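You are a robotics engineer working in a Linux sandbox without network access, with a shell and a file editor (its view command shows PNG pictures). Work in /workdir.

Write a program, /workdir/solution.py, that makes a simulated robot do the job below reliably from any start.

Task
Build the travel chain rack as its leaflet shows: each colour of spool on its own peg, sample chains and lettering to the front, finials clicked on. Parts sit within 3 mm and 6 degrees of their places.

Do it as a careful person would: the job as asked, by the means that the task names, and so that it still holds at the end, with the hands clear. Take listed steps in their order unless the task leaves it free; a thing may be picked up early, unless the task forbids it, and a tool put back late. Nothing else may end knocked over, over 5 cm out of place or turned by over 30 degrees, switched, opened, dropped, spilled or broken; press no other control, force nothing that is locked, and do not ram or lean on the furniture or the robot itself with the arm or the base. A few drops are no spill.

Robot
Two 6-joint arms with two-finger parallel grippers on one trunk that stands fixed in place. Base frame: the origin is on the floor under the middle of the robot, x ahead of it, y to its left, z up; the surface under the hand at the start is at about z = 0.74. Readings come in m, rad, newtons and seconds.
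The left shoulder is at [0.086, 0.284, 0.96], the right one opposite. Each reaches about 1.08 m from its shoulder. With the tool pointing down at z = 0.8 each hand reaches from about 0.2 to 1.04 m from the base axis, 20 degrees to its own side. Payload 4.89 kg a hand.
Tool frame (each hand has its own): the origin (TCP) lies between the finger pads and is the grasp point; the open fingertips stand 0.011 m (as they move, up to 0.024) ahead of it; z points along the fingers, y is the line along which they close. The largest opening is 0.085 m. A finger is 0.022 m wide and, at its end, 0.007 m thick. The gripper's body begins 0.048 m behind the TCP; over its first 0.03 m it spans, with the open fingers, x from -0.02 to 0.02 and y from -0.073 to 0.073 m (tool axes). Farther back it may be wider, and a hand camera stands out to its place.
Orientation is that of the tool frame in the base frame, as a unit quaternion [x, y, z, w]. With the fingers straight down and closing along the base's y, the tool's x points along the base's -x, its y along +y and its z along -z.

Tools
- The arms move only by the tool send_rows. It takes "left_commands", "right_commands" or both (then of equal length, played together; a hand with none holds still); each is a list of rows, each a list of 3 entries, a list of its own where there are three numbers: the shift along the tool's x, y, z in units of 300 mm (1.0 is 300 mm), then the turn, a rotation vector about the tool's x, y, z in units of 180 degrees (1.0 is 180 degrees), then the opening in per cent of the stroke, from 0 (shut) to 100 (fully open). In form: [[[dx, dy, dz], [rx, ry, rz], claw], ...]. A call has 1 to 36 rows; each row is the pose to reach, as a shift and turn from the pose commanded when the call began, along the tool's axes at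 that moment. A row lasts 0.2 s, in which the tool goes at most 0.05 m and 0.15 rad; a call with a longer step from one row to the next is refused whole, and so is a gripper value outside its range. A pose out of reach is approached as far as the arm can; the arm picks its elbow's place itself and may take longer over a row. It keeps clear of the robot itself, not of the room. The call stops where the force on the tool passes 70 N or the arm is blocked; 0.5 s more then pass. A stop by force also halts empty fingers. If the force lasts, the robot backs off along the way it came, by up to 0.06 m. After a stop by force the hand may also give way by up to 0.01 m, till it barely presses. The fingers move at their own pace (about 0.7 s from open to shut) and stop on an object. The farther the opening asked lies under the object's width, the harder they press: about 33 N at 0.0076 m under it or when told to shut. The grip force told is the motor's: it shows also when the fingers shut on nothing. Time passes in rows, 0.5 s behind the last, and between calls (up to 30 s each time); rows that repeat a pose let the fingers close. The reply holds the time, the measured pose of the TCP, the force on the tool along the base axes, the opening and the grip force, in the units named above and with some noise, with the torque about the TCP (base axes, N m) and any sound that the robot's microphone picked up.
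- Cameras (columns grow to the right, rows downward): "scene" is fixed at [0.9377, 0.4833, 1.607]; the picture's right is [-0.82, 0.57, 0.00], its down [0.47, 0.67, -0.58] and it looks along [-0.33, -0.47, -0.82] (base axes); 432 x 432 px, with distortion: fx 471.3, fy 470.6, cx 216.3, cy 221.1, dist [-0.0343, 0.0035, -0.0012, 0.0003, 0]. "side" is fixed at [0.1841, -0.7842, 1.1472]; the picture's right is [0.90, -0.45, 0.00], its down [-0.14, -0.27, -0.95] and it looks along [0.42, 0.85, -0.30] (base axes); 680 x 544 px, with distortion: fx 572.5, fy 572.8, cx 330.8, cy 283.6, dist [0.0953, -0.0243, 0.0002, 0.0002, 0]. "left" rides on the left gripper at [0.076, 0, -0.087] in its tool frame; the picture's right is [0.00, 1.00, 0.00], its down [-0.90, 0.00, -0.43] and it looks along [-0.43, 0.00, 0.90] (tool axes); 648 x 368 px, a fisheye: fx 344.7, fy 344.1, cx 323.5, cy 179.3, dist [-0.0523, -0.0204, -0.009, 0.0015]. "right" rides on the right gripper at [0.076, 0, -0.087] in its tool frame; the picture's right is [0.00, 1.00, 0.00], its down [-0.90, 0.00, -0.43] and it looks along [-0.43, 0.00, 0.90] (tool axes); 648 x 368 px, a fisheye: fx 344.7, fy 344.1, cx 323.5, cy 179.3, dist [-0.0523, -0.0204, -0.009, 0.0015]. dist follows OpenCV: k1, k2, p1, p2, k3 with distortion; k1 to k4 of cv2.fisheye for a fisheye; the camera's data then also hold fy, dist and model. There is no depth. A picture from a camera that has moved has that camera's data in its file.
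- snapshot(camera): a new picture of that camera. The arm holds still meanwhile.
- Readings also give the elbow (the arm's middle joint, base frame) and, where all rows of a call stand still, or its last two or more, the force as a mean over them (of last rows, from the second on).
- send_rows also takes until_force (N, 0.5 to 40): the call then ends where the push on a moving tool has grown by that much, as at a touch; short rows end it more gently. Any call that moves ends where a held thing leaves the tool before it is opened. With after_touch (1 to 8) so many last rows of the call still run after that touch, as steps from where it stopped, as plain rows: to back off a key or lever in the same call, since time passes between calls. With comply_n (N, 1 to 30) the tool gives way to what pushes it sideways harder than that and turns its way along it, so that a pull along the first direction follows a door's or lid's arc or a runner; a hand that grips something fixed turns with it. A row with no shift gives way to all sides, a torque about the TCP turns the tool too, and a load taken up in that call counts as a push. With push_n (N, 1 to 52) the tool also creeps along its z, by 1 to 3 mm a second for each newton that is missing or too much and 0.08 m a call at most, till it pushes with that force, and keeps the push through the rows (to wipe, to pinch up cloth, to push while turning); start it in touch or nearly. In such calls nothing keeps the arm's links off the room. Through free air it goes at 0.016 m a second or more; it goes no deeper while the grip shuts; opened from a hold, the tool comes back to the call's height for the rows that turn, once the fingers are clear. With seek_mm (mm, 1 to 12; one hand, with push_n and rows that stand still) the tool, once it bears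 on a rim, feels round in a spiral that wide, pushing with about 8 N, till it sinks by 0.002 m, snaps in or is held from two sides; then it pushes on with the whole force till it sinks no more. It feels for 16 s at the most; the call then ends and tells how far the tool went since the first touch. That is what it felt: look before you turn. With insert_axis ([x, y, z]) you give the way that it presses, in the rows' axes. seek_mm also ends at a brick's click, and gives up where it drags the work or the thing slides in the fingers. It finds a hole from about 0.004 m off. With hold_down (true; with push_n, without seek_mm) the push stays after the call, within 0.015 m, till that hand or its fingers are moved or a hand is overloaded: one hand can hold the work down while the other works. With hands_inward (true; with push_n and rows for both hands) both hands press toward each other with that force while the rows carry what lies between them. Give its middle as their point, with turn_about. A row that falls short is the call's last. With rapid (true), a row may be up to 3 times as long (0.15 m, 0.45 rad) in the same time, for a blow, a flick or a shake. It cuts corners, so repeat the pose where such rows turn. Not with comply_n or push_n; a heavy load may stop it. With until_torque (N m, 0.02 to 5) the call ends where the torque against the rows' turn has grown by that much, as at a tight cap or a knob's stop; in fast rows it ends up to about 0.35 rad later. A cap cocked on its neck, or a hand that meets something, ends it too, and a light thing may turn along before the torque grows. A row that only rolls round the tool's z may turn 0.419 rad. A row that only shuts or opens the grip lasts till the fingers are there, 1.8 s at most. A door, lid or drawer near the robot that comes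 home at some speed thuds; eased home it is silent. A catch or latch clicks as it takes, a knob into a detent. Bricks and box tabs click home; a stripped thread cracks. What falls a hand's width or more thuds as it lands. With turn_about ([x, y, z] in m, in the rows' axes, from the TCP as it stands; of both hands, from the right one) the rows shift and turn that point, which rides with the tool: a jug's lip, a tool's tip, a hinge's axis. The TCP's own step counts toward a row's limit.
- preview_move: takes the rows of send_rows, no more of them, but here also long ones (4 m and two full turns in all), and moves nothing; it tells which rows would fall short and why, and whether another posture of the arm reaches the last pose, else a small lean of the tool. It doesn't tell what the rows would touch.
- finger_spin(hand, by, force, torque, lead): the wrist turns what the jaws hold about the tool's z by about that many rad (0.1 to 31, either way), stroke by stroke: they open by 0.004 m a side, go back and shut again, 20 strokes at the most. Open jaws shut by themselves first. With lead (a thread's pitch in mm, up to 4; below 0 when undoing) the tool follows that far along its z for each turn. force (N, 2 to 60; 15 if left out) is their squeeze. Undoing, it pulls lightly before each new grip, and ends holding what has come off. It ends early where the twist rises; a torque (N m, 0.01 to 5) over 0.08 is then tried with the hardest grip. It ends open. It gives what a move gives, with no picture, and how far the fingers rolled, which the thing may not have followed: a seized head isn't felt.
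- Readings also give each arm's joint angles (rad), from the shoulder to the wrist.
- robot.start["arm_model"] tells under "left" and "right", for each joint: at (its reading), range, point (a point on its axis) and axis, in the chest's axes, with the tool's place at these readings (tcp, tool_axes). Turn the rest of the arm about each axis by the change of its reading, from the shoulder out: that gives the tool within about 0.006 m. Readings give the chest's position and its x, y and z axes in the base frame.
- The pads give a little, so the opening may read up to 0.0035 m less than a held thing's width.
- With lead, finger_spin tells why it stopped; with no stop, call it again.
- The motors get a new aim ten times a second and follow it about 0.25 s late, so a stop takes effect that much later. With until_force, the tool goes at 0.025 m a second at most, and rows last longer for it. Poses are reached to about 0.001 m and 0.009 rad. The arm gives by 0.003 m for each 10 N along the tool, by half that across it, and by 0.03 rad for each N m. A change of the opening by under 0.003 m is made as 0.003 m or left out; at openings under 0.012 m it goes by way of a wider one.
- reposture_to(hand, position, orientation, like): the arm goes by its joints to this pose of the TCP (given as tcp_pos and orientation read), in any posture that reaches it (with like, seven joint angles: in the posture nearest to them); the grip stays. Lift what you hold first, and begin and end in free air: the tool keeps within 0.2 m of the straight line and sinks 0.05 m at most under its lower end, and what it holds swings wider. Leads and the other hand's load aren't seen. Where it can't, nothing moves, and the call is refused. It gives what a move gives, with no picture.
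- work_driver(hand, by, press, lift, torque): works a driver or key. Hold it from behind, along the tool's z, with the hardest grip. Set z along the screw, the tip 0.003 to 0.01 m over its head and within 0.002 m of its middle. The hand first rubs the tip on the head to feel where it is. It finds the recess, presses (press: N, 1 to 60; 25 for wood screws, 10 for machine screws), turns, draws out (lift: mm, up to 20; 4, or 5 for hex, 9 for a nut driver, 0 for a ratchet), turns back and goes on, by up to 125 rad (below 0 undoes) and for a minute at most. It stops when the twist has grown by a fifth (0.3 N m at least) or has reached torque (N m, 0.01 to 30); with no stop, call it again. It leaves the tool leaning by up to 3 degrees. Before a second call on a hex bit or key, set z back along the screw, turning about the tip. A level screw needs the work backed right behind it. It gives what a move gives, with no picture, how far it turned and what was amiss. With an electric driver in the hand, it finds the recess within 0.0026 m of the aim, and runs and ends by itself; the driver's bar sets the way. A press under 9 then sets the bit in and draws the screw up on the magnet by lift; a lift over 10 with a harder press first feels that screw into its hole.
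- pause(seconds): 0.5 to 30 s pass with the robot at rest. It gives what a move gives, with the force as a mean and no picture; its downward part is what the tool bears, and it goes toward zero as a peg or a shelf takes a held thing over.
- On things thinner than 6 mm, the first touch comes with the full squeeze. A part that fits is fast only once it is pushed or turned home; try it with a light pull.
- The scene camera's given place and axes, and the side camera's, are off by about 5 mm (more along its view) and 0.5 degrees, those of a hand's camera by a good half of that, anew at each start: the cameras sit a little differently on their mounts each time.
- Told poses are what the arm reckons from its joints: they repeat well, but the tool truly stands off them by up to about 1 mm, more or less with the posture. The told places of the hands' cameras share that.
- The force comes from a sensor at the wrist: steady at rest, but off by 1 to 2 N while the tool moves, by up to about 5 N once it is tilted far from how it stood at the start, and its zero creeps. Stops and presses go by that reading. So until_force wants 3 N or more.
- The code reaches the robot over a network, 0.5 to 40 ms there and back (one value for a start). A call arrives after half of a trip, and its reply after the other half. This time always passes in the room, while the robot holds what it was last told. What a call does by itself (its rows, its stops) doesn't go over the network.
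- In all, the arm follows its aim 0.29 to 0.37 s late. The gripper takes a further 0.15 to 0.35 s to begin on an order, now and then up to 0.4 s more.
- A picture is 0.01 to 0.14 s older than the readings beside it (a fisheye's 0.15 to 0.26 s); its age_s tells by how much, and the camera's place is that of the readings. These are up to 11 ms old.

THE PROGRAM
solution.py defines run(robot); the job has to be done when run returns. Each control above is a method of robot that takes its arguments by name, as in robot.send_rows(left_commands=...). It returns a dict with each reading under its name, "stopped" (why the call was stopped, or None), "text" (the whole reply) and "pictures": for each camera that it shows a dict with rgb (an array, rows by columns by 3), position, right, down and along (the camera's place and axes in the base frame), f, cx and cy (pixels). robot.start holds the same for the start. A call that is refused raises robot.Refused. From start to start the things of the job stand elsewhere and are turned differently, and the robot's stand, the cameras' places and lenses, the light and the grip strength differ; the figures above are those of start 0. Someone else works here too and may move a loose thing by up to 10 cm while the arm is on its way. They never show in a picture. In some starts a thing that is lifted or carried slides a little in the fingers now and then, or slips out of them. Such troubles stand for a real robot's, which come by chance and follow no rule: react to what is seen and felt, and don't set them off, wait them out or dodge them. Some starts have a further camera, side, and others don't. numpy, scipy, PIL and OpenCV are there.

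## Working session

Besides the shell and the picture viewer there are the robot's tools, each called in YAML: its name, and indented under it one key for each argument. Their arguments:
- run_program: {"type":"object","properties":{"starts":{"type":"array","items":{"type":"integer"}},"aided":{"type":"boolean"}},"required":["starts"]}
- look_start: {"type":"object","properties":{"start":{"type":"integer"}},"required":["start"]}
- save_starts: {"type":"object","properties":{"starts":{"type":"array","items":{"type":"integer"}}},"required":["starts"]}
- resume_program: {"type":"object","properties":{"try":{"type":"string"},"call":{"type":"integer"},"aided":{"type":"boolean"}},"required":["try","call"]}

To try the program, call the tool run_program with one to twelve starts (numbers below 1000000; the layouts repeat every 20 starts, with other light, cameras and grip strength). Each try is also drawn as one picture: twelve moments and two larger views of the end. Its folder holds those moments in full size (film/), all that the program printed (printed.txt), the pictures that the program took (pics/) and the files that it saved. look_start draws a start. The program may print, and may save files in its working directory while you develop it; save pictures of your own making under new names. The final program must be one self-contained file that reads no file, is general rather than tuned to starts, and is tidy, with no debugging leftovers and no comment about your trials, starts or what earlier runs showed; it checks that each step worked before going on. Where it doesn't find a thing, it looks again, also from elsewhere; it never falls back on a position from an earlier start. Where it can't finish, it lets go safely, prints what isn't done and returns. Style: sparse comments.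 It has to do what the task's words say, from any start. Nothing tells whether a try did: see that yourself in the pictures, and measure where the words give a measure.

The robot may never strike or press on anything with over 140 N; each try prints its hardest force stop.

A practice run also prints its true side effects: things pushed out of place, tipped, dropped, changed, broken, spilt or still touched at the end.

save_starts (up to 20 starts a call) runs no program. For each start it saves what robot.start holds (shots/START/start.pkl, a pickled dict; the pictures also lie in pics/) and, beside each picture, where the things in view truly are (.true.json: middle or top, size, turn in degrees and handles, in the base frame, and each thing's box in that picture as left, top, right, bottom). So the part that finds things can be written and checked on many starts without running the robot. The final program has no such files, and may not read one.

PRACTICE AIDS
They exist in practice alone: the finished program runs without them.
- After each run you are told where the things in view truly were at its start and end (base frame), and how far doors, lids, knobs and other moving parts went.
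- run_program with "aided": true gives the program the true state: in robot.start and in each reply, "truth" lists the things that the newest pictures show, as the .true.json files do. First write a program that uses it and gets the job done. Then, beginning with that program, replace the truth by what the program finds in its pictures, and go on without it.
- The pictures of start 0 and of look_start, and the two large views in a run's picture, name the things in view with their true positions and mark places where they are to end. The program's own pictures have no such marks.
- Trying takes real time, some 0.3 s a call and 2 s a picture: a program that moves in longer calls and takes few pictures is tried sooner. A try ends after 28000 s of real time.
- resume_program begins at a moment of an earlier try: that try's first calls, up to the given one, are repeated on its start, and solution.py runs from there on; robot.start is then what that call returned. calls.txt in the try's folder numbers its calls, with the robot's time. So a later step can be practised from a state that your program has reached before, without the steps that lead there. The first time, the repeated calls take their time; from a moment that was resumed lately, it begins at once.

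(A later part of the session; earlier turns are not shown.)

```bash
cd /workdir && cat src/f_plan.py src/e_arm.py
```

```text
# ---------------------------------------------------------------- planning

# kind: width, the part's axis that the fingers close along, places for the pads 11 mm behind their tips
SITES = {
    'cheek': (10, 0, grid([0], (-45, -35, -25, -15, -5, 10, 25, 40), (42, 65, 75, 88))),
    'shelf': (34, 1, grid(range(-60, 61, 20), [0], (12.8, 15.3, 17))),
    'rail': (24, 1, grid(range(-60, 61, 20), [0], (13.3, 15.8, 17.5))),
    'bar': (14, 1, grid((-34, 0, 34), [0], (42, 48, 51, 54))),
    'spool': (27, 1, grid([0], [0], (28, 35, 41))),
    'finial': (16, 1, grid([0], [0], (14, 16.3, 17.8))),
    'sign': (5, 1, grid((-25, -15, 0, 15, 25), [0], (38, 45))),
}
LEANS = (0, -10, 10, -20, 20, -30, 30, -45, 45)
EASE = 6.0
# from how high a part may be left to slide onto its seat
DROPS = {'bar': 15, 'finial': 3}
# a finial is held by the ball at its head, which has to lie well within the pads
BALL = (0, 0, 13.6)
Grasp = namedtuple('Grasp', 'cost tool width')
# a hand at a part's pose: how wide it opens there, and from how high it lets go
Hold = namedtuple('Hold', 'cost arm grasp pose opening drop')


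def twins(kind):
    """Turns that leave a part as it was."""
    angles = range(0, 360, 15) if kind in ROUND else (0, 180) if kind in ('shelf', 'rail') else (0,)
    return [turn('z', angle) for angle in angles]


def backed(tool, distance):
    """The tool drawn upward, in the plane of its pads."""
    return shift(*distance * unit(UP - tool[2, 1] * tool[:3, 1])) @ tool


def rated(kind, tool, width, cost):
    """The grasp in a list, if both pads bear on the part and nothing else of the hand touches it."""
    solid, tip = SOLIDS[kind], tip_reach(width)
    pad = grid(np.linspace(-10, 10, 11), [width / 2 - 1.5], tip - np.arange(0.5, 24))
    touch = (solid.distance(apply(tool, [pad, pad * (1, -1, 1)])) < 0).all(0).mean() * (2 if kind in ROUND else 1)
    if touch < 0.12 or solid.distance(apply(tool, hand_points(width + 12))).min() < 5:
        return []
    if kind == 'finial' and max(np.abs(apply(inv(tool), BALL) - (0, 0, tip - 19)) - (11, 9, 19)) > -3.5:
        return []
    lever = apply(inv(tool), solid.core.mean(0))[0]
    return [Grasp(cost + 0.8 * max(0, 1 - touch) + 30 * max(0, 0.25 - touch) + (lever / 55) ** 2, tool, width)]


@lru_cache(None)
def grasps(kind):
    """Poses of the tool in the frame of an upright part, the soundest first."""
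    width, axis, sites = SITES[kind]
    found = []
    for site, flip, lean in itertools.product(sites, (0,) if kind in ROUND else (0, 180), LEANS):
        tool = tool_down(site, flip + 90 * (axis == 0), lean) @ shift(z=11 - tip_reach(width))
        cost = abs(lean) / 20
        if kind in ROUND and abs(lean) == 45:
            # the fingertips keep within the part's girth, so that it can also be taken lying
            tool = shift(np.sign(lean) * (width / 2 - 16.3)) @ tool
        if SOLIDS[kind].high[0] > 100:
            # with one end under the camera, a slide along the part shows
            cost += (1.5 if kind == 'bar' else 0.3) * max(0, 1 - site @ tool[:3, 0] / 30)
        found += rated(kind, tool, width, cost)
    return sorted(found, key=lambda grasp: grasp.cost)


@lru_cache(None)
def odd_grasps(kind):
    """Grasps from all sides, for a part that has fallen over."""
    found = []
    sides = Rotation.create_group('O').as_matrix().round()
    if kind in ROUND:
        sides = sides[np.unique(sides[:, 2], axis=0, return_index=True)[1]]
    for axes, x in itertools.product(sides, np.arange(-12, 13) * (3.5 if kind in ROUND else 12.5)):
        skin = SOLIDS[kind].skin @ axes
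        strip = skin[np.abs(skin[:, 0] - x) < 11.9]
        if len(strip) and np.ptp(strip[:, 1]) < 60:
            low, high = strip.min(0), strip.max(0)
            width = round(high[1] - low[1])
            for lean in (0, -20, 20, -45, 45):
                depth = min(high[2] - 0.8 - 11 * abs(np.sin(np.radians(lean))), low[2] + 20)
                tip = frame(axes) @ shift(x, (low[1] + high[1]) / 2, depth) @ turn('y', lean)
                found += rated(kind, tip @ shift(z=-tip_reach(width)), width, abs(lean) / 20)
    return sorted(found, key=lambda grasp: grasp.cost)


def clearance(points, parts, enough):
    least, low, high = enough, points.min(0), points.max(0)
    for part in parts:
        a, b = part.bounds + ((-max(least, 0),), (max(least, 0),))
        if (a < high).all() and (b > low).all():
            near = points[((points > a) & (points < b)).all(1)]
            if len(near):
                least = min(least, part.distance(near).min())
    return least


def room(arm, tool, points, parts, enough):
    """How far the arm, and the points that ride on its tool, stay from the parts."""
    return min(clearance(apply(tool, points), parts, enough),
               clearance(arm.spine(tool), parts, enough + arm.GIRTH) - arm.GIRTH)


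def strain(arm, tool):
    """The cost of a posture."""
    if tool[2, 2] > -0.55:
        return np.inf
    roll, stretch = abs(np.degrees(arm.stance(tool)[6])), arm.stretch(shift(z=45) @ tool)
    if max(stretch, arm.stretch(tool)) > arm.REACH or stretch < 260 or roll > 168:
        return np.inf
    return max(0, stretch - 760) / 80 + 0.3 * (roll / 168) ** 2


class Planner:
    """Finds holds and routes among the parts and the clutter; the first arm is preferred."""

    def __init__(self, arms, parts, clutter, failed):
        self.arms, self.parts, self.clutter, self.failed = arms, parts, clutter, failed

    def crowding(self, arm, tool, opening):
        """The cost of how near the hand comes to things, at the pose and on its way up."""
        points = hand_points(opening)
        if apply(tool, points)[:, 2].min() < TABLE + 0.3 or arm.spine(tool)[:, 2].min() < TABLE + arm.GIRTH + 8:
            return np.inf
        least = 10.0
        for lift in (0, 20, 45):
            least = room(arm, backed(tool, lift), points, self.parts, least)
            if least < 0.3:
                return np.inf
        repeats = sum(max(np.divide(apart(tool, other), (20, 35))) < 1 for other in self.failed)
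        return repeats + 1.5 * (1 - least / 10) ** 3 + 4 * (1 - room(arm, tool, points, [self.clutter], 25) / 25) ** 2

    def hold(self, arm, grasp, poses, limit, eases=(22, 14, 8), drops=(0,)):
        """The cheapest hold under the limit at one of the part's poses, if there is one."""
        best = None
        options = [(strain(arm, pose @ grasp.tool), pose) for pose in poses]
        for cost, pose in sorted(options, key=lambda option: option[0]):
            for (k, ease), drop in itertools.product(enumerate(eases), drops):
                total = cost + 0.1 * k + 0.06 * drop
                if total < limit:
                    total += self.crowding(arm, shift(z=drop) @ pose @ grasp.tool, grasp.width + ease)
                    if total < limit:
                        best, limit = Hold(total, arm, grasp, pose, grasp.width + ease, drop), total
        return best

    def placing(self, arm, grasp, part, goals, limit, drop=0):
        return self.hold(arm, grasp, goals, limit, (EASE,), range(0, max(drop, DROPS.get(part.kind, 0)) + 1, 3))

    def transfer(self, part, goals, choice=grasps, limit=9.0, drop=0):
        """The holds that take the part to one of the goals in one go."""
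        best, starts = None, [part.pose]
        if part.kind == 'spool':
            starts.append(part.pose @ shift(z=43) @ turn('x', 180))
        if part.kind in ROUND:
            starts = [start @ twin for start in starts for twin in twins(part.kind)]
        for grasp, (k, arm) in itertools.product(choice(part.kind), enumerate(self.arms)):
            spare = limit - grasp.cost - 0.25 * k
            if spare > 0 and sum(min(strain(arm, p @ grasp.tool) for p in poses) for poses in (starts, goals)) < spare:
                taking = self.hold(arm, grasp, starts, spare)
                placing = taking and self.placing(arm, grasp, part, goals, spare - taking.cost, drop)
                if placing:
                    best, limit = [taking, placing], limit - spare + taking.cost + placing.cost - 0.03
        return best

    def rescue(self, part, goals):
        """The holds that take the part out of a tight place and lay it down, any way up, at one of the goals."""
        lying = rests(part.kind)
        if part.kind in ROUND:
            lying = [rest @ spin for rest in lying[:2] for spin in twins(part.kind)[::6]]
        return self.transfer(part, [goal @ rest for goal in goals for rest in lying], odd_grasps, 16.0, 9)

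    @staticmethod
    def blocked(part, move, things):
        """Whether the part would run into one of the things on that move."""
        skin = apply(part.pose, part.solid.skin)
        swept = np.concatenate([skin + share * move for share in np.linspace(0, 1, int(norm(move) / 6) + 2)])
        return any(clearance(swept, [thing], 4) < clearance(skin, [thing], 5) - 2 for thing in things)

    def drawing(self, part):
        """The holds with which the shut fingers press on a part and draw it to where there is more room."""
        def cost(move):
            far = norm((part.middle + move)[:2] - (520, 0))
            return norm(move) / 10 + max(far - 250, 0) / 5 - clearance(skin + move, things, 35)

        skin, core = apply(part.pose, part.solid.skin), apply(part.pose, part.solid.core)
        things = [*self.parts, self.clutter]
        for move in sorted(np.concatenate([ring(12) * length for length in (25, 50, 90)]), key=cost):
            if cost(move) > cost(0 * move) or self.blocked(part, move, things):
                continue
            for lead, lean, arm, yaw in itertools.product((0, 40, 90), (0, -25, 25), self.arms, range(0, 360, 30)):
                spot = core[norm(core - core.mean(0) - lead * unit(move)).argmin()]
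                top = skin[norm((skin - spot)[:, :2]) < 12, 2].max()
                grasp = Grasp(0, inv(part.pose) @ tool_down((*spot[:2], top), yaw, lean) @ shift(z=-tip_reach(0)), 0)
                holds = (self.hold(arm, grasp, [shift(*move * k / 3) @ part.pose], 5, (0,)) for k in range(4))
                holds = list(itertools.takewhile(bool, holds))
                if len(holds) == 4:
                    return holds[::3]
        return None

    def handover(self, part, goals):
        """The holds that take the part to one of the goals by way of both hands."""
        pairs = []
        for giver, taker in (self.arms, self.arms[::-1]) if part.kind not in ROUND else ():
            takings = [self.hold(giver, grasp, [part.pose], 9) for grasp in odd_grasps(part.kind)]
            placings = [self.placing(taker, grasp, part, goals, 9) for grasp in grasps(part.kind) if any(takings)]
            pairs += itertools.product(filter(None, takings), filter(None, placings))
        for taking, placing in sorted(pairs, key=plan_cost):
            meeting = self.meeting(taking, placing)
            if meeting is not None:
                return [taking, placing._replace(pose=meeting, opening=placing.grasp.width + 22), placing]
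        return None

    @staticmethod
    def meeting(taking, placing):
        """A pose of the part in the air at which both hands can hold it, each from its own side."""
        a, b = taking.grasp.tool, placing.grasp.tool
        if not -0.35 < a[:3, 2] @ b[:3, 2] < 0.45:
            return None
        giver = cKDTree(apply(a, hand_points(taking.grasp.width + 14)))
        if min(giver.query(apply(b @ shift(z=z), hand_points(placing.grasp.width + 22)), distance_upper_bound=20)[0].min()
               for z in (0, -30)) < 10:
            return None
        up, left = -unit(a[:3, 2] + b[:3, 2]), unit(b[:3, 2] - a[:3, 2]) * taking.arm.outward
        between = frame(np.array([np.cross(left, up), left, up]).T, (a + b)[:3, 3] / 2)
        for yaw in (0, -25, 25):
            pose = shift(480, 0, 1120) @ turn('z', yaw) @ inv(between)
            if strain(taking.arm, pose @ a) + strain(placing.arm, pose @ b) < np.inf:
                return pose
        return None

    def pressing(self, finial):
        """The hold with which the shut fingers press on a finial's dome."""
        poses, holds = [finial.pose @ twin for twin in twins('finial')], []
        for (k, arm), lean in itertools.product(enumerate(self.arms), LEANS[:7]):
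            grasp = Grasp(k + abs(lean) / 8, tool_down((0, 0, 14), 0, lean) @ shift(z=-8 - tip_reach(0)), 0)
            holds.append(self.hold(arm, grasp, poses, 20, (0,)))
        if not any(holds):
            raise Trouble('there is no way to press the finial')
        return min(filter(None, holds), key=lambda hold: hold.cost + hold.grasp.cost)

    def clearings(self, part):
        """Upright poses on free pieces of the table that both arms reach."""
        def cost(pose):
            free = clearance(apply(pose, part.solid.core), [*self.parts, self.clutter], 70)
            return norm(pose[:2, 3] - (520, 0)) / 25 - free

        yaws = (0,) if part.kind in ROUND else (0, 45, 90, 135)
        poses = [shift(x, y, TABLE) @ turn('z', yaw) for x, y, yaw in grid(range(400, 701, 40), range(-480, 361, 40), yaws)]
        flips = twins(part.kind if part.kind in ROUND else 'rail')
        return [pose @ flip for pose in sorted(poses, key=cost)[:3] for flip in flips]

    def lift_needed(self, tool, points, margin):
        arm = self.arms[0]
        for lift in range(0, 450, 10):
            if room(arm, arm.drawn_in(shift(z=lift) @ tool), points, [*self.parts, self.clutter], margin) >= margin:
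                return lift
        raise Trouble('there is no way past the things on the table')

    def route(self, goal, points):
        """Poses that lead straight up, over whatever is in the way, and straight down to the goal."""
        arm = self.arms[0]
        stops = [arm.pose] + arm.between(arm.pose, goal, 35, 7.5)
        heights = []
        for k, stop in enumerate(stops):
            floor = max(0, TABLE + 25 - apply(stop, points)[:, 2].min())
            margin = min(30, 14 + 8 * min(k, len(stops) - 1 - k))
            heights.append(stop[2, 3] + floor + self.lift_needed(shift(z=floor) @ stop, points, margin))
        heights = ndimage.maximum_filter1d(heights, 3)
        heights = np.minimum(np.maximum.accumulate(heights), np.maximum.accumulate(heights[::-1])[::-1])
        raised = [shift(z=height - stop[2, 3]) @ stop for height, stop in zip(heights, stops)]
        path = arm.between(stops[0], raised[0], 35) + raised[1:] + arm.between(raised[-1], goal, 35)
        return [arm.drawn_in(pose) for pose in path]


def plan_cost(holds):
    return sum(hold.cost + hold.grasp.cost / 2 for hold in holds)


# ---------------------------------------------------------------- arms

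def tool_down(at, yaw=0.0, lean=0.0):
    """A tool pose whose camera looks toward yaw; lean swings the fingers that way."""
    return shift(*at) @ turn('z', yaw) @ turn('y', 180 - lean)


class Arm:
    LINKS, WRIST, SIDESTEP, LENGTH = (425.0, 392.0), 100.0, 134.0, 242.0
    REACH, GIRTH, STROKE = 803.0, 58.0, 85.3

    def __init__(self, robot, side):
        self.robot, self.side = robot, side
        self.outward = 1 if side == 'left' else -1
        self.mount, self.cast, self.sounds = MOUNT, None, []
        self.root = 1000 * (np.array(robot.start['chest position']) + (0.06, 0.42 * self.outward, 0))
        self.read(robot.start)
        self.opening, self.commanded = self.width, self.pose

    def read(self, reply):
        def told(name):
            return np.array(reply[f'{self.side}_{name}'], float)
        self.pose = frame(Rotation.from_quat(told('orientation')).as_matrix(), 1000 * told('tcp_pos'))
        self.width = round(1000 * float(told('gripper_width')), 1)
        self.force = told('mean force' if f'{self.side}_mean force' in reply else 'wrist_force')
        self.reply = reply
        if reply.get('heard'):
            self.sounds.append(str(reply['heard']))

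    def plane(self, wrist):
        """The way out along the arm and the way across it."""
        flat = (wrist - self.root)[:2]
        angle = np.arctan2(flat[1], flat[0]) + self.outward * np.arcsin(min(1, self.SIDESTEP / norm(flat)))
        return np.array([np.cos(angle), np.sin(angle), 0]), np.array([-np.sin(angle), np.cos(angle), 0])

    def stance(self, tool):
        """Wrist centre, finger direction and roll: straight lines in these stay within the joints' ranges."""
        z = tool[:3, 2]
        wrist = tool[:3, 3] - self.LENGTH * z
        ahead = unit(np.cross(z, self.plane(wrist)[1]))
        return np.r_[wrist, z, np.arctan2(-tool[:3, 0] @ np.cross(z, ahead), -tool[:3, 0] @ ahead)]

    def tool_at(self, stance):
        z = unit(stance[3:6])
        ahead = unit(np.cross(z, self.plane(stance[:3])[1]))
        x = -np.cos(stance[6]) * ahead - np.sin(stance[6]) * np.cross(z, ahead)
        return frame(np.array([x, np.cross(z, x), z]).T, stance[:3] + self.LENGTH * z)

    def joints(self, tool):
        """The wrist centre, the joint before it, the forearm's end and the elbow."""
        stance = self.stance(tool)
        across = self.plane(stance[:3])[1]
        knuckle = stance[:3] - self.WRIST * unit(np.cross(stance[3:6], across))
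        span = knuckle + self.outward * self.SIDESTEP * across - self.root
        along = (self.LINKS[0] ** 2 - self.LINKS[1] ** 2 + span @ span) / (2 * norm(span))
        rise = np.sqrt(max(self.LINKS[0] ** 2 - along ** 2, 0))
        return stance[:3], knuckle, self.root + span, self.root + along * unit(span) + rise * np.cross(unit(span), across)

    def stretch(self, tool):
        return norm(self.joints(tool)[2] - self.root)

    def drawn_in(self, tool):
        """The pose, brought toward the shoulder as far as the arm's reach asks."""
        for _ in range(6):
            excess = self.stretch(tool) - self.REACH
            if excess > 0:
                tool = shift(*(-excess * unit((self.stance(tool)[:3] - self.root) * (1, 1, 0)))) @ tool
        return tool

    def spine(self, tool):
        """Points along the middle of the wrist and the forearm."""
        joints = self.joints(tool)
        return np.concatenate([np.linspace(a, b, 8) for a, b in zip(joints, joints[1:])])

    def between(self, a, b, step=45.0, swing=8.0):
        start, end = self.stance(a), self.stance(b)
        count = 1
        while True:
            poses = [self.tool_at(start + (end - start) * k / count) for k in range(count + 1)]
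            excess = np.max([np.divide(apart(p, q), (step, swing)) for p, q in zip(poses, poses[1:])])
            if excess <= 1:
                return poses[1:]
            count = int(np.ceil(count * excess))

    def send(self, poses, **options):
        """Plays the poses as rows; tells whether all of them ran."""
        claw = float(np.clip(self.opening / self.STROKE * 100, 0, 100))
        for first in range(0, len(poses), 36):
            batch = poses[first:first + 36]
            steps = [untwist(inv(self.commanded) @ pose) for pose in batch]
            rows = [[(s[:3] / 300).tolist(), (s[3:] / np.pi).tolist(), claw] for s in steps]
            self.read(self.robot.send_rows(**{f'{self.side}_commands': rows}, **options))
            log_move(self, batch, options)  #D
            # the commanded pose is not told: it is reckoned, and drawn toward the measured one
            if self.reply['stopped'] or max(np.divide(apart(batch[-1], self.pose), (8, 3))) > 1:
                self.commanded = self.pose
                return False
            self.commanded = batch[-1] @ twist(0.3 * untwist(inv(batch[-1]) @ self.pose))
        return True

    def go(self, *stops, step=45.0, rest=0, **options):
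        stops = [self.pose, *stops]
        poses = [pose for a, b in zip(stops, stops[1:]) for pose in self.between(a, b, step)]
        return self.send(poses + stops[-1:] * rest, **options)

    def grip(self, opening):
        self.opening = opening
        self.send([self.commanded])

    def look(self):
        """A picture; the arm has to have been at rest for a moment, since pictures come late."""
        reply = self.robot.snapshot(camera=self.side)
        log_view(self, reply)  #D
        return View(reply['pictures'][self.side], self)
```

```bash
cd /workdir && cat src/c_see.py src/y_debug.py; cat dev/lg.sh dev/show2.py
```

```text
# ---------------------------------------------------------------- pictures and model fitting

class View:
    """A picture from a hand's camera; it follows that hand's calibration."""
    SHADES = np.float32([[1, 0, 1 / 3], [-1, -1, 1 / 3], [0, 1, 1 / 3]])

    def __init__(self, picture, arm):
        self.soft = cv2.GaussianBlur(np.array(picture['rgb'], np.float32), (0, 0), 0.6)
        self.focal = np.array([picture['f'], picture['fy']])
        self.centre = np.array([picture['cx'], picture['cy']])
        self.bend = np.array(picture['dist'], float)
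        self.arm, self.width, self.masks = arm, arm.width, {}
        axes = Rotation.from_matrix(np.array([picture[k] for k in ('right', 'down', 'along')]).T).as_matrix()
        self.tool = frame(axes @ MOUNT[:3, :3].T, arm.pose[:3, 3])

    @property
    def pose(self):
        return self.tool @ self.arm.mount

    @property
    def eye(self):
        return self.pose[:3, 3]

    @cached_property
    def shades(self):
        """Log red and log blue against green, and log brightness."""
        return np.log(self.soft + 8) @ self.SHADES

    @cached_property
    def hue(self):
        """The shades against those of the table."""
        hue = self.shades - self.arm.cast
        table = hue[(norm(hue[..., :2]) < 0.04) & (np.abs(hue[..., 2]) < 0.7), 2]
        return hue - np.float32([0, 0, np.percentile(table, 60) if len(table) > 3000 else 0])

    @cached_property
    def clear(self):
        """Where the picture shows neither its rim nor the fingers."""
        rows, columns = self.soft.shape[:2]
        inside = self.holds(np.dstack(np.meshgrid(np.arange(columns), np.arange(rows))), 6)
        return inside * self.beside([Part('fingers', self.tool, fingers(self.width))])

    def beside(self, parts):
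        """Where the picture shows none of the parts."""
        mask = np.ones(self.soft.shape[:2], np.float32)
        for part in parts:
            for box in part.solid.hulls:
                pixels = self.project(apply(part.pose, grid(*[np.linspace(*span, 4) for span in box])))
                cv2.fillConvexPoly(mask, cv2.convexHull(pixels.astype(np.int32)), 0)
        return cv2.erode(mask, np.ones((5, 5)))

    def project(self, points):
        q, k = apply(inv(self.pose), points), self.bend
        off = norm(q[..., :2]) + 1e-9
        angle = np.arctan2(off, q[..., 2])
        s = np.minimum(angle, 1.1) ** 2
        radius = angle * (1 + s * (k[0] + s * (k[1] + s * (k[2] + s * k[3]))))
        return self.centre + self.focal * q[..., :2] * (radius / off)[..., None]

    def holds(self, pixels, rim=4):
        inside = ((pixels > rim) & (pixels < np.array(self.soft.shape[1::-1]) - 1 - rim)).all(-1)
        return inside & (norm((pixels - self.centre) / self.focal) < 0.92)

    def shows(self, points, others=()):
        seen, eye = self.holds(self.project(points)), self.eye
        for other in [*others, Part('fingers', self.tool, fingers(self.width))]:
            if seen.any():
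                back = inv(other.pose)
                seen[seen] = ~other.solid.hides(apply(back, points[seen]), apply(back, eye), 0.8)
        return seen

    def sample(self, pixels, image):
        flat = pixels.reshape(len(pixels), -1, 2).astype(np.float32)
        values = cv2.remap(image, flat[..., 0], flat[..., 1], cv2.INTER_CUBIC, borderMode=cv2.BORDER_REPLICATE)
        return values.reshape(pixels.shape[:-1] + image.shape[2:])

    def read(self, image, points, others):
        """The image's values at those of the points that show."""
        points = points[self.shows(points, others)]
        return self.sample(self.project(points), image) if len(points) else image[0, :0]

    def hues(self, points, others):
        return self.read(self.hue, points, others)


class Trace:
    """A part's outline in one view, with the picture's edge strength across it."""
    STEP = 0.5

    def __init__(self, view, part, reach, others=()):
        self.view, pose = view, part.pose
        rows = part.solid.outline(apply(inv(pose), view.eye))
        points, ways = apply(pose, rows[:, 0]), rows[:, 1:] @ pose[:3, :3].T
        pixels = view.project(points)
        slope = (view.project(points[:, None] + 0.01 * np.eye(3)) - pixels[:, None]) / 0.01
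        tangent = np.einsum('nk,nkp->np', ways[:, 0], slope)
        normal = unit(tangent)[:, ::-1] * (1, -1)
        pull = np.einsum('nkp,np->nk', slope, normal)
        keep = view.holds(pixels) if part.kind == 'pads' else view.shows(points, others)
        keep &= norm(tangent) > 0.25 * norm(pull)
        for face, other in ((2, 3), (3, 2)):
            # the two borders of a face seen nearly edge-on blur into one
            wide = np.abs((ways[:, face] * pull).sum(1))
            keep &= (wide > 3) | ((ways[:, other] * (view.eye - points)).sum(1) > 0)
        self.points, self.pull, self.count = points[keep], pull[keep], keep.sum()
        self.pixels, self.normal, self.rows = pixels[keep], normal[keep], rows[keep]  #D
        if not self.count:
            return
        across = np.arange(-reach - 1, reach + 1.1, self.STEP)
        lines = pixels[keep, None] + across[:, None] * normal[keep, None]
        beside = unit(tangent[keep])[:, None, None] * np.array([-1.5, 0, 1.5])[:, None]
        colour = view.sample(lines[:, :, None] + beside, view.soft).mean(2)
        change = colour[:, 2:] - colour[:, :-2]
        grey = change.mean(-1, keepdims=True)
        level = ndimage.uniform_filter1d(colour[:, 1:-1].mean(-1), 41, axis=1, mode='nearest')
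        self.strength = norm(grey + 2 * (change - grey)) / np.sqrt(level + 20)
        self.across = across[1:-1]

    def jacobian(self, pose):
        """Pixels across the outline for each small twist of what carries it, in that frame."""
        pull = self.pull @ pose[:3, :3]
        return np.hstack([pull, np.cross(apply(inv(pose), self.points), pull)])

    def misses(self, spread):
        """How far off the likeliest edge lies at each point, and how clear it is."""
        s = self.strength
        peak = (s[:, 1:-1] >= s[:, :-2]) & (s[:, 1:-1] > s[:, 2:])
        merit = peak * s[:, 1:-1] / (1 + (self.across[1:-1] / spread) ** 2)
        n, k = np.arange(self.count), merit.argmax(1) + 1
        a, b, c = s[n, k - 1], s[n, k], s[n, k + 1]
        miss = self.across[k] + self.STEP * np.clip((c - a) / (2 * (2 * b - a - c) + 1e-9), -1, 1)
        return miss, peak.any(1) * b ** 4 / (b ** 4 + 0.7 ** 4)


def without(parts, *left_out):
    return [part for part in parts if part not in left_out]


def traces(parts, views, reach, others=()):
    found = [Trace(view, part, reach, without(parts, part) + list(others)) for view in views for part in parts]
    return [t for t in found if t.count]


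def agreement(found, least=12):
    """The share of the outline that lies on clear edges."""
    hits = [clear * (np.abs(miss) < 1.1) for miss, clear in (t.misses(1.5) for t in found)]
    return sum(h.sum() for h in hits) / max(sum(map(len, hits)), least)


def sweep(found, carrier, slack):
    """The twist within the slack that puts most of the outline on edges."""
    jacobian = np.concatenate([t.jacobian(carrier) for t in found])
    merit = np.concatenate([t.strength / (t.strength + 2) for t in found])
    keep = slice(None, None, len(merit) // 500 + 1)
    jacobian, merit = jacobian[keep], merit[keep]
    wide = slack * np.percentile(np.abs(jacobian), 80, axis=0)
    counts = (wide / 1.2).astype(int)
    while np.prod(2.0 * counts + 1) > 12000:
        counts[counts.argmax()] -= 1
    steps = grid(*[np.linspace(-s, s, 2 * n + 1) * (n > 0) for s, n in zip(slack, counts)])
    index = np.rint((steps @ jacobian.T - found[0].across[0]) / Trace.STEP).astype(int)
    total = merit[np.arange(len(merit)), np.clip(index, 0, merit.shape[1] - 1)].mean(1)
    return steps[np.argmax(total * (1 - 0.03 * ((steps / slack) ** 2).sum(1)))]


def fit(parts, views, carrier, slack, others=()):
    """The move that puts the parts, as one, onto their edges in the views, and the agreement there.

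    The slack is how far they may be off, along (mm) and about (degrees) the carrier's axes."""
    slack = np.r_[slack[:3], np.radians(slack[3:])] + 1e-6
    others = without(others, *parts)
    step = np.zeros(6)

    def traced(reach):
        here = carrier @ twist(step)
        return here, traces([part.at(here @ inv(carrier) @ part.pose) for part in parts], views, reach, others)

    here, found = traced(3)
    if found:
        views = [view for view in views if any(t.view is view for t in found)]
        reach = max(np.percentile(norm(t.jacobian(here) * slack), 90) for t in found)
        if reach > 2:
            step = sweep(traced(min(int(1.3 * reach) + 2, 45))[1], here, slack)
    for spread in (3, 2, 1.5):
        here, found = traced(4)
        if not found:
            return np.eye(4), 0.0
        jacobian = np.concatenate([t.jacobian(here) for t in found])
        miss, clear = np.concatenate([t.misses(spread) for t in found], axis=1)
        more = np.zeros(6)
        for _ in range(4):
            weight = clear / (1 + ((miss - jacobian @ more) * 2.5 / spread) ** 2)
            stiff = jacobian.T @ (jacobian * weight[:, None]) + np.diag(4 / slack ** 2)
            more = np.linalg.solve(stiff, jacobian.T @ (weight * miss) - 4 * step / slack ** 2)
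        step = untwist(twist(step) @ twist(more))
    here, found = traced(3)
    return here @ inv(carrier), agreement(found)


def pads_of(view):
    return Part('pads', view.tool, Pads(view.width))


def calibrate_roughly(arm, views):
    """Finds the camera's colour cast from the table, and its place on the hand from the finger pads."""
    shades = np.concatenate([view.shades[view.soft.max(-1) < 248][::15] for view in views])
    shades = shades[shades[:, 2] > 4.4]
    count, reds, blues = np.histogram2d(*shades[:, :2].T, 80, [(-0.4, 0.4)] * 2)
    red, blue = np.unravel_index(ndimage.gaussian_filter(count, 1).argmax(), count.shape)
    arm.cast = np.median(shades[norm(shades[:, :2] - (reds[red], blues[blue]) - 0.005) < 0.04], 0)
    for slack in ((9, 9, 14, 0, 0, 0), (2, 2, 4, 0, 0, 1.5)):
        steps = []
        for view in views:
            move, _ = fit([pads_of(view)], [view], frame(view.pose[:3, :3], view.tool[:3, 3]), slack)
            steps.append(untwist(inv(view.tool) @ inv(move) @ view.tool))
        arm.mount = twist(np.median(steps, 0)) @ arm.mount


def calibrate(arm, views, parts):
    """Refines the camera's place on the hand from the pads and from parts seen in many views."""
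    parts = [part.at(part.pose) for part in parts]
    loose = np.r_[[3.0] * 3, [0.003] * 3, np.tile([5, 5, 0.01, 1e-5, 1e-5, 0.05], len(parts))]
    for reach, spread in ((6, 4), (4, 2.5), (3, 1.5), (3, 1.5)):
        stiff, push = np.diag(loose ** -2), np.zeros(len(loose))
        push[:6] = -untwist(inv(MOUNT) @ arm.mount) / loose[:6] ** 2
        found = [(None, Trace(view, pads_of(view), reach)) for view in views]
        for k, part in enumerate(parts):
            if part.kind not in ('easel', 'leaflet'):
                found += [(k, t) for t in traces([part], views, reach, without(parts, part))]
        for k, t in found:
            miss, clear = t.misses(spread)
            weight = clear / (1 + (miss * 2.5 / spread) ** 2) * (100 if k is None else 1)
            jacobian = np.zeros((t.count, len(loose)))
            jacobian[:, :6] = -t.jacobian(t.view.pose)
            if k is not None:
                jacobian[:, 6 + 6 * k:12 + 6 * k] = t.jacobian(shift(*parts[k].middle))
            stiff += jacobian.T @ (jacobian * weight[:, None])
            push += jacobian.T @ (weight * miss)
        step = np.linalg.solve(stiff, push)
        arm.mount = arm.mount @ twist(step[:6])
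        for k, part in enumerate(parts):
            carrier = shift(*part.middle)
            part.pose = carrier @ twist(step[6 + 6 * k:12 + 6 * k] * (1, 1, 0, 0, 0, 1)) @ inv(carrier) @ part.pose


DBG = []
DEG = np.array([1, 1, 1, 57.3, 57.3, 57.3])
LOG = dict(text=[], views=[], calls=0, clock=0)
def fmt(a):
    if isinstance(a, np.ndarray): return '[' + ' '.join(f'{x:.1f}' if abs(x) >= 1 else f'{x:.2f}' for x in a.ravel()) + ']'
    if isinstance(a, (float, np.floating)): return f'{a:.2f}'
    return str(a)
def log(*a):
    LOG['text'].append(f"{LOG['clock']:.0f}s v{len(LOG['views'])-1} " + ' '.join(map(fmt, a)))
def log_move(arm, batch, options):
    r = arm.reply; LOG['calls'] += 1; LOG['clock'] = r.get('clock', 0)
    extra = {k: str(v).replace('the force on the tool changed by as much as was asked; the commanded pose now lies on the row\'s line, as far along as the tool got', 'touch')[:150] for k, v in r.items() if not k.startswith(('left', 'right', 'chest', 'stopped in')) and k not in ('text', 'pictures', 'clock', 'truth', 'taken') and v}
    log('   move', LOG['calls'], arm.side[0], len(batch), arm.pose[:3, 3], 'err', (arm.pose - batch[-1])[:3, 3], 'F', arm.force, 'w', arm.width, options or '', extra or '')
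def log_view(arm, reply):
    LOG['calls'] += 1
    pic = dict(reply['pictures'][arm.side]); pic['rgb'] = cv2.imencode('.png', np.asarray(pic['rgb']))[1]
    truth = reply.get('truth')
    LOG['views'].append(dict(tag='', pic=pic, pose=arm.pose, width=arm.width, side=arm.side, cal=(arm.mount, 0, arm.cast), truth=truth, call=LOG['calls']))
def log_parts(parts):
    if LOG['views']: LOG['views'][-1]['parts'] = [(p.kind, p.pose, p.colour, p.seat) for p in parts if p.kind in SOLIDS]
def log_stock(parts):
    log('stock', ' '.join(f'{p.kind[:3]} {p.merit:.2f}' for p in parts if p.merit)); log_parts(parts)
def describe(holds):
    out = [f'cost {plan_cost(holds):.2f}']
    for h in holds:
        t = h.pose @ h.grasp.tool
        if h is not holds[-1]: out.append(h.arm.side + ' ' + fmt(apply(h.grasp.tool, (0, 0, tip_reach(h.grasp.width) - 11))))
        out.append(f"(c{h.cost:.1f} lean {180-tilt(t):.0f} open {h.opening:.0f} drop {h.drop} roll {np.degrees(h.arm.stance(t)[6]):.0f} str {h.arm.stretch(t):.0f})")
    return ' '.join(out)
def test_survey(robot):
    job = Job(robot); job.survey(); log_parts(job.parts)
def test_drops(robot):
    seed = int(np.asarray(robot.start['pictures']['left']['rgb']).sum()) % 100003
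    rng = np.random.default_rng(seed)
    odds = dict(cheek=0.2, shelf=0.25, spool=0.25, bar=0.35, rail=0.5, finial=0.5, sign=0.7)
    odds.update(ODDS)
    take, travel, pending, done = Job.take, Job.travel, [], set()
    def take2(self, part, hold):
        take(self, part, hold)
        if part not in done and rng.random() < odds[part.kind]: pending.append(1)
        done.add(part)
    def travel2(self, goal):
        if pending and self.load:
            pending.clear(); arm = self.arm
            stops = [arm.pose] + self.planner().route(goal, self.body())
            poses = [p for a, b in zip(stops, stops[1:]) for p in arm.between(a, b)]
            k = min(int(rng.integers(0, 6)), max(len(poses) - 4, 0)); poses = poses[:k + 3]
            rows = [[(s[:3] / 300).tolist(), (s[3:] / np.pi).tolist(), 0 if i < k else (self.held_width + 6) / .853] for i, s in enumerate(untwist(inv(arm.commanded) @ p) for p in poses)]
            start = arm.pose
            arm.read(robot.send_rows(**{f'{arm.side}_commands': rows})); arm.commanded = arm.pose if arm.reply['stopped'] else poses[-1]
            log_move(arm, poses, {}); log('== DROP', self.load.name, k, (arm.pose - start)[:3, 3])
            arm.grip(0)
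            part, self.load = self.load, None
            if arm.width > 2: arm.grip(80); arm.grip(0)
            back = (start - arm.pose)[:3, 3]
            part.pose, part.lost = shift(*unit(back) * min(70, norm(back))) @ arm.pose @ self.in_hand, True
            raise Trouble(f'DROP {part.name}')
        travel(self, goal)
    close_on = Job.close_on
    def close2(self, part, hold):
        pose = part.pose
        if part not in done and rng.random() < odds.get('slide', 0.15) * (3 if part.kind == 'cheek' else 1):
            tip = apply(hold.grasp.tool, (0, 0, tip_reach(hold.grasp.width)))[2]
            top = dict(cheek=98 if tip > 45 else 53, shelf=10, finial=16).get(part.kind, part.solid.high[2])
            sag = rng.uniform(0.4, 1) * np.clip(top - tip - 6, 0, 26)
            part.pose = shift(z=sag) @ pose; log('== SLIDE', part.name, sag); done.add(part)
        close_on(self, part, hold)
    Job.take, Job.travel, Job.close_on = take2, travel2, close2
    _run(robot)
ODDS = {}
TEST = None
_run = run
def run(robot):
    import pickle, time
    t0 = time.time()
    try:
        (TEST or _run)(robot)
    finally:
        log('real', time.time() - t0, 'cpu', time.process_time())
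        open('log.txt', 'w').write('\n'.join(LOG['text']) + '\n')
        pickle.dump(LOG['views'], open('log.pkl', 'wb'))
# lg.sh run from_view to_view [grep -v pattern]
awk -v a=$2 -v b=$3 '{n=substr($2,2)+0} n>=a&&n<=b' /workdir/runs/$1/log.txt | grep -vE "${4:-   move}" | sed -e 's/-\?0\.00/0/g' -e "s/{'until_force': \([0-9]*\)}/uf\1/" -e "s/{'stopped': 'stopped in //" -e 's/   move [0-9]*//' | cut -d' ' -f2- | cut -c1-${5:-170}
from env import *
# cols scale run:idx,idx ...
ims=[];sc=float(sys.argv[2])
for a in sys.argv[3:]:
    d,ii=a.split(':');V=run_views(d)
    for i in map(int,ii.split(',')):
        v=V[i];im=draw(v,v.parts if sc>0 else [],abs(sc),v.parts);cv2.putText(im,f'{d[9:]} {i}',(5,15),0,.5,(0,255,255),1);ims.append(im)
cv2.imwrite('/workdir/v/a.png',mont(ims,int(sys.argv[1])))
```

```bash
cd /workdir && export OMP_NUM_THREADS=1 && sh dev/lg.sh 017_start122 114 128 | head -50; cd dev && python show2.py 2 1.3 017_start122:116,121,126 && echo ok
```

```text
v114 in hand 1.00 [-0.02 0 0 0 0 0] 1.00 [-0.06 0 0.11 0 -0.14 0] 16.60
v114 confirm base 17 0.69 [-0.46 -0.66 0 0 0 -0.26]
v114 confirm cheek 1 0.72 [0.24 -0.06 0 0 0 -0.05]
v114 inserted [0 0 0] 3.48 [-0.25 -0.38 3.5] [2.7 0.43 0]
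v115 confirm finial 1 1.00 [-0.56 0.20 0 0 0 0]
v115 pressed 22 [-0.54 -0.14 -0.47] [2.0 -0.90 0.80] ['snap']
v115 == plan sign to (0, 66, 196) cost 0.19 left [0 0 38.0] (c0.1 lean 0 open 27 drop 0 roll -90 str 535) (c0.1 lean 0 open 11 drop 0 roll 80 str 679)
v116 confirm sign 1 0.20 [-0.16 5.2 0 0 0 0.93]
v116 TROUBLE the sign has been moved
v120 confirm stand 1 0.99 [-0.32 -0.01 0 0 0 0.02]
v120 refind sign [(0.28, '[933.4 467.2 765.0]', 0), (0.26, '[860.7 16.0 765.0]', 0), (0.25, '[592.3 382.8 765.0]', 0)]
v120 hunted [(0.92, '[674.4 231.9 775.9]', 1), (0.92, '[674.3 231.9 775.8]', 1), (0.92, '[674.3 231.9 776.0]', 1), (0.92, '[674.2 231.8 775.5]', 1)]
v120 front sign 0.68
v120 == plan sign to (0, 66, 196) cost 0.19 left [0 0 38.0] (c0.1 lean 1 open 27 drop 0 roll -90 str 529) (c0.1 lean 0 open 11 drop 0 roll 80 str 679)
v121 confirm sign 1 0.27 [0.03 3.9 -0.08 0 0 0]
v121 TROUBLE the sign has been moved
v125 confirm stand 1 0.98 [-0.04 0.06 0 0 0 -0.03]
v125 refind sign [(0.37, '[593.6 425.3 742.5]', 90), (0.35, '[935.4 461.7 765.0]', 0), (0.29, '[904.1 496.1 765.0]', 0)]
v125 hunted [(0.92, '[674.2 232.0 775.2]', 0), (0.92, '[674.2 231.9 775.2]', 0), (0.92, '[674.1 232.0 775.0]', 0), (0.92, '[674.0 232.0 775.0]', 0)]
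v125 front sign 0.65
v125 == plan sign to (0, 66, 196) cost 0.19 left [0 0 38.0] (c0.1 lean 0 open 27 drop 0 roll -90 str 533) (c0.1 lean 0 open 11 drop 0 roll 80 str 679)
v126 confirm sign 1 0.57 [-0.11 5.2 -0.03 0 0 0.07]
v126 == DROP sign 2 [-0.50 -24.9 101.2]
v126 TROUBLE DROP sign
ok
```

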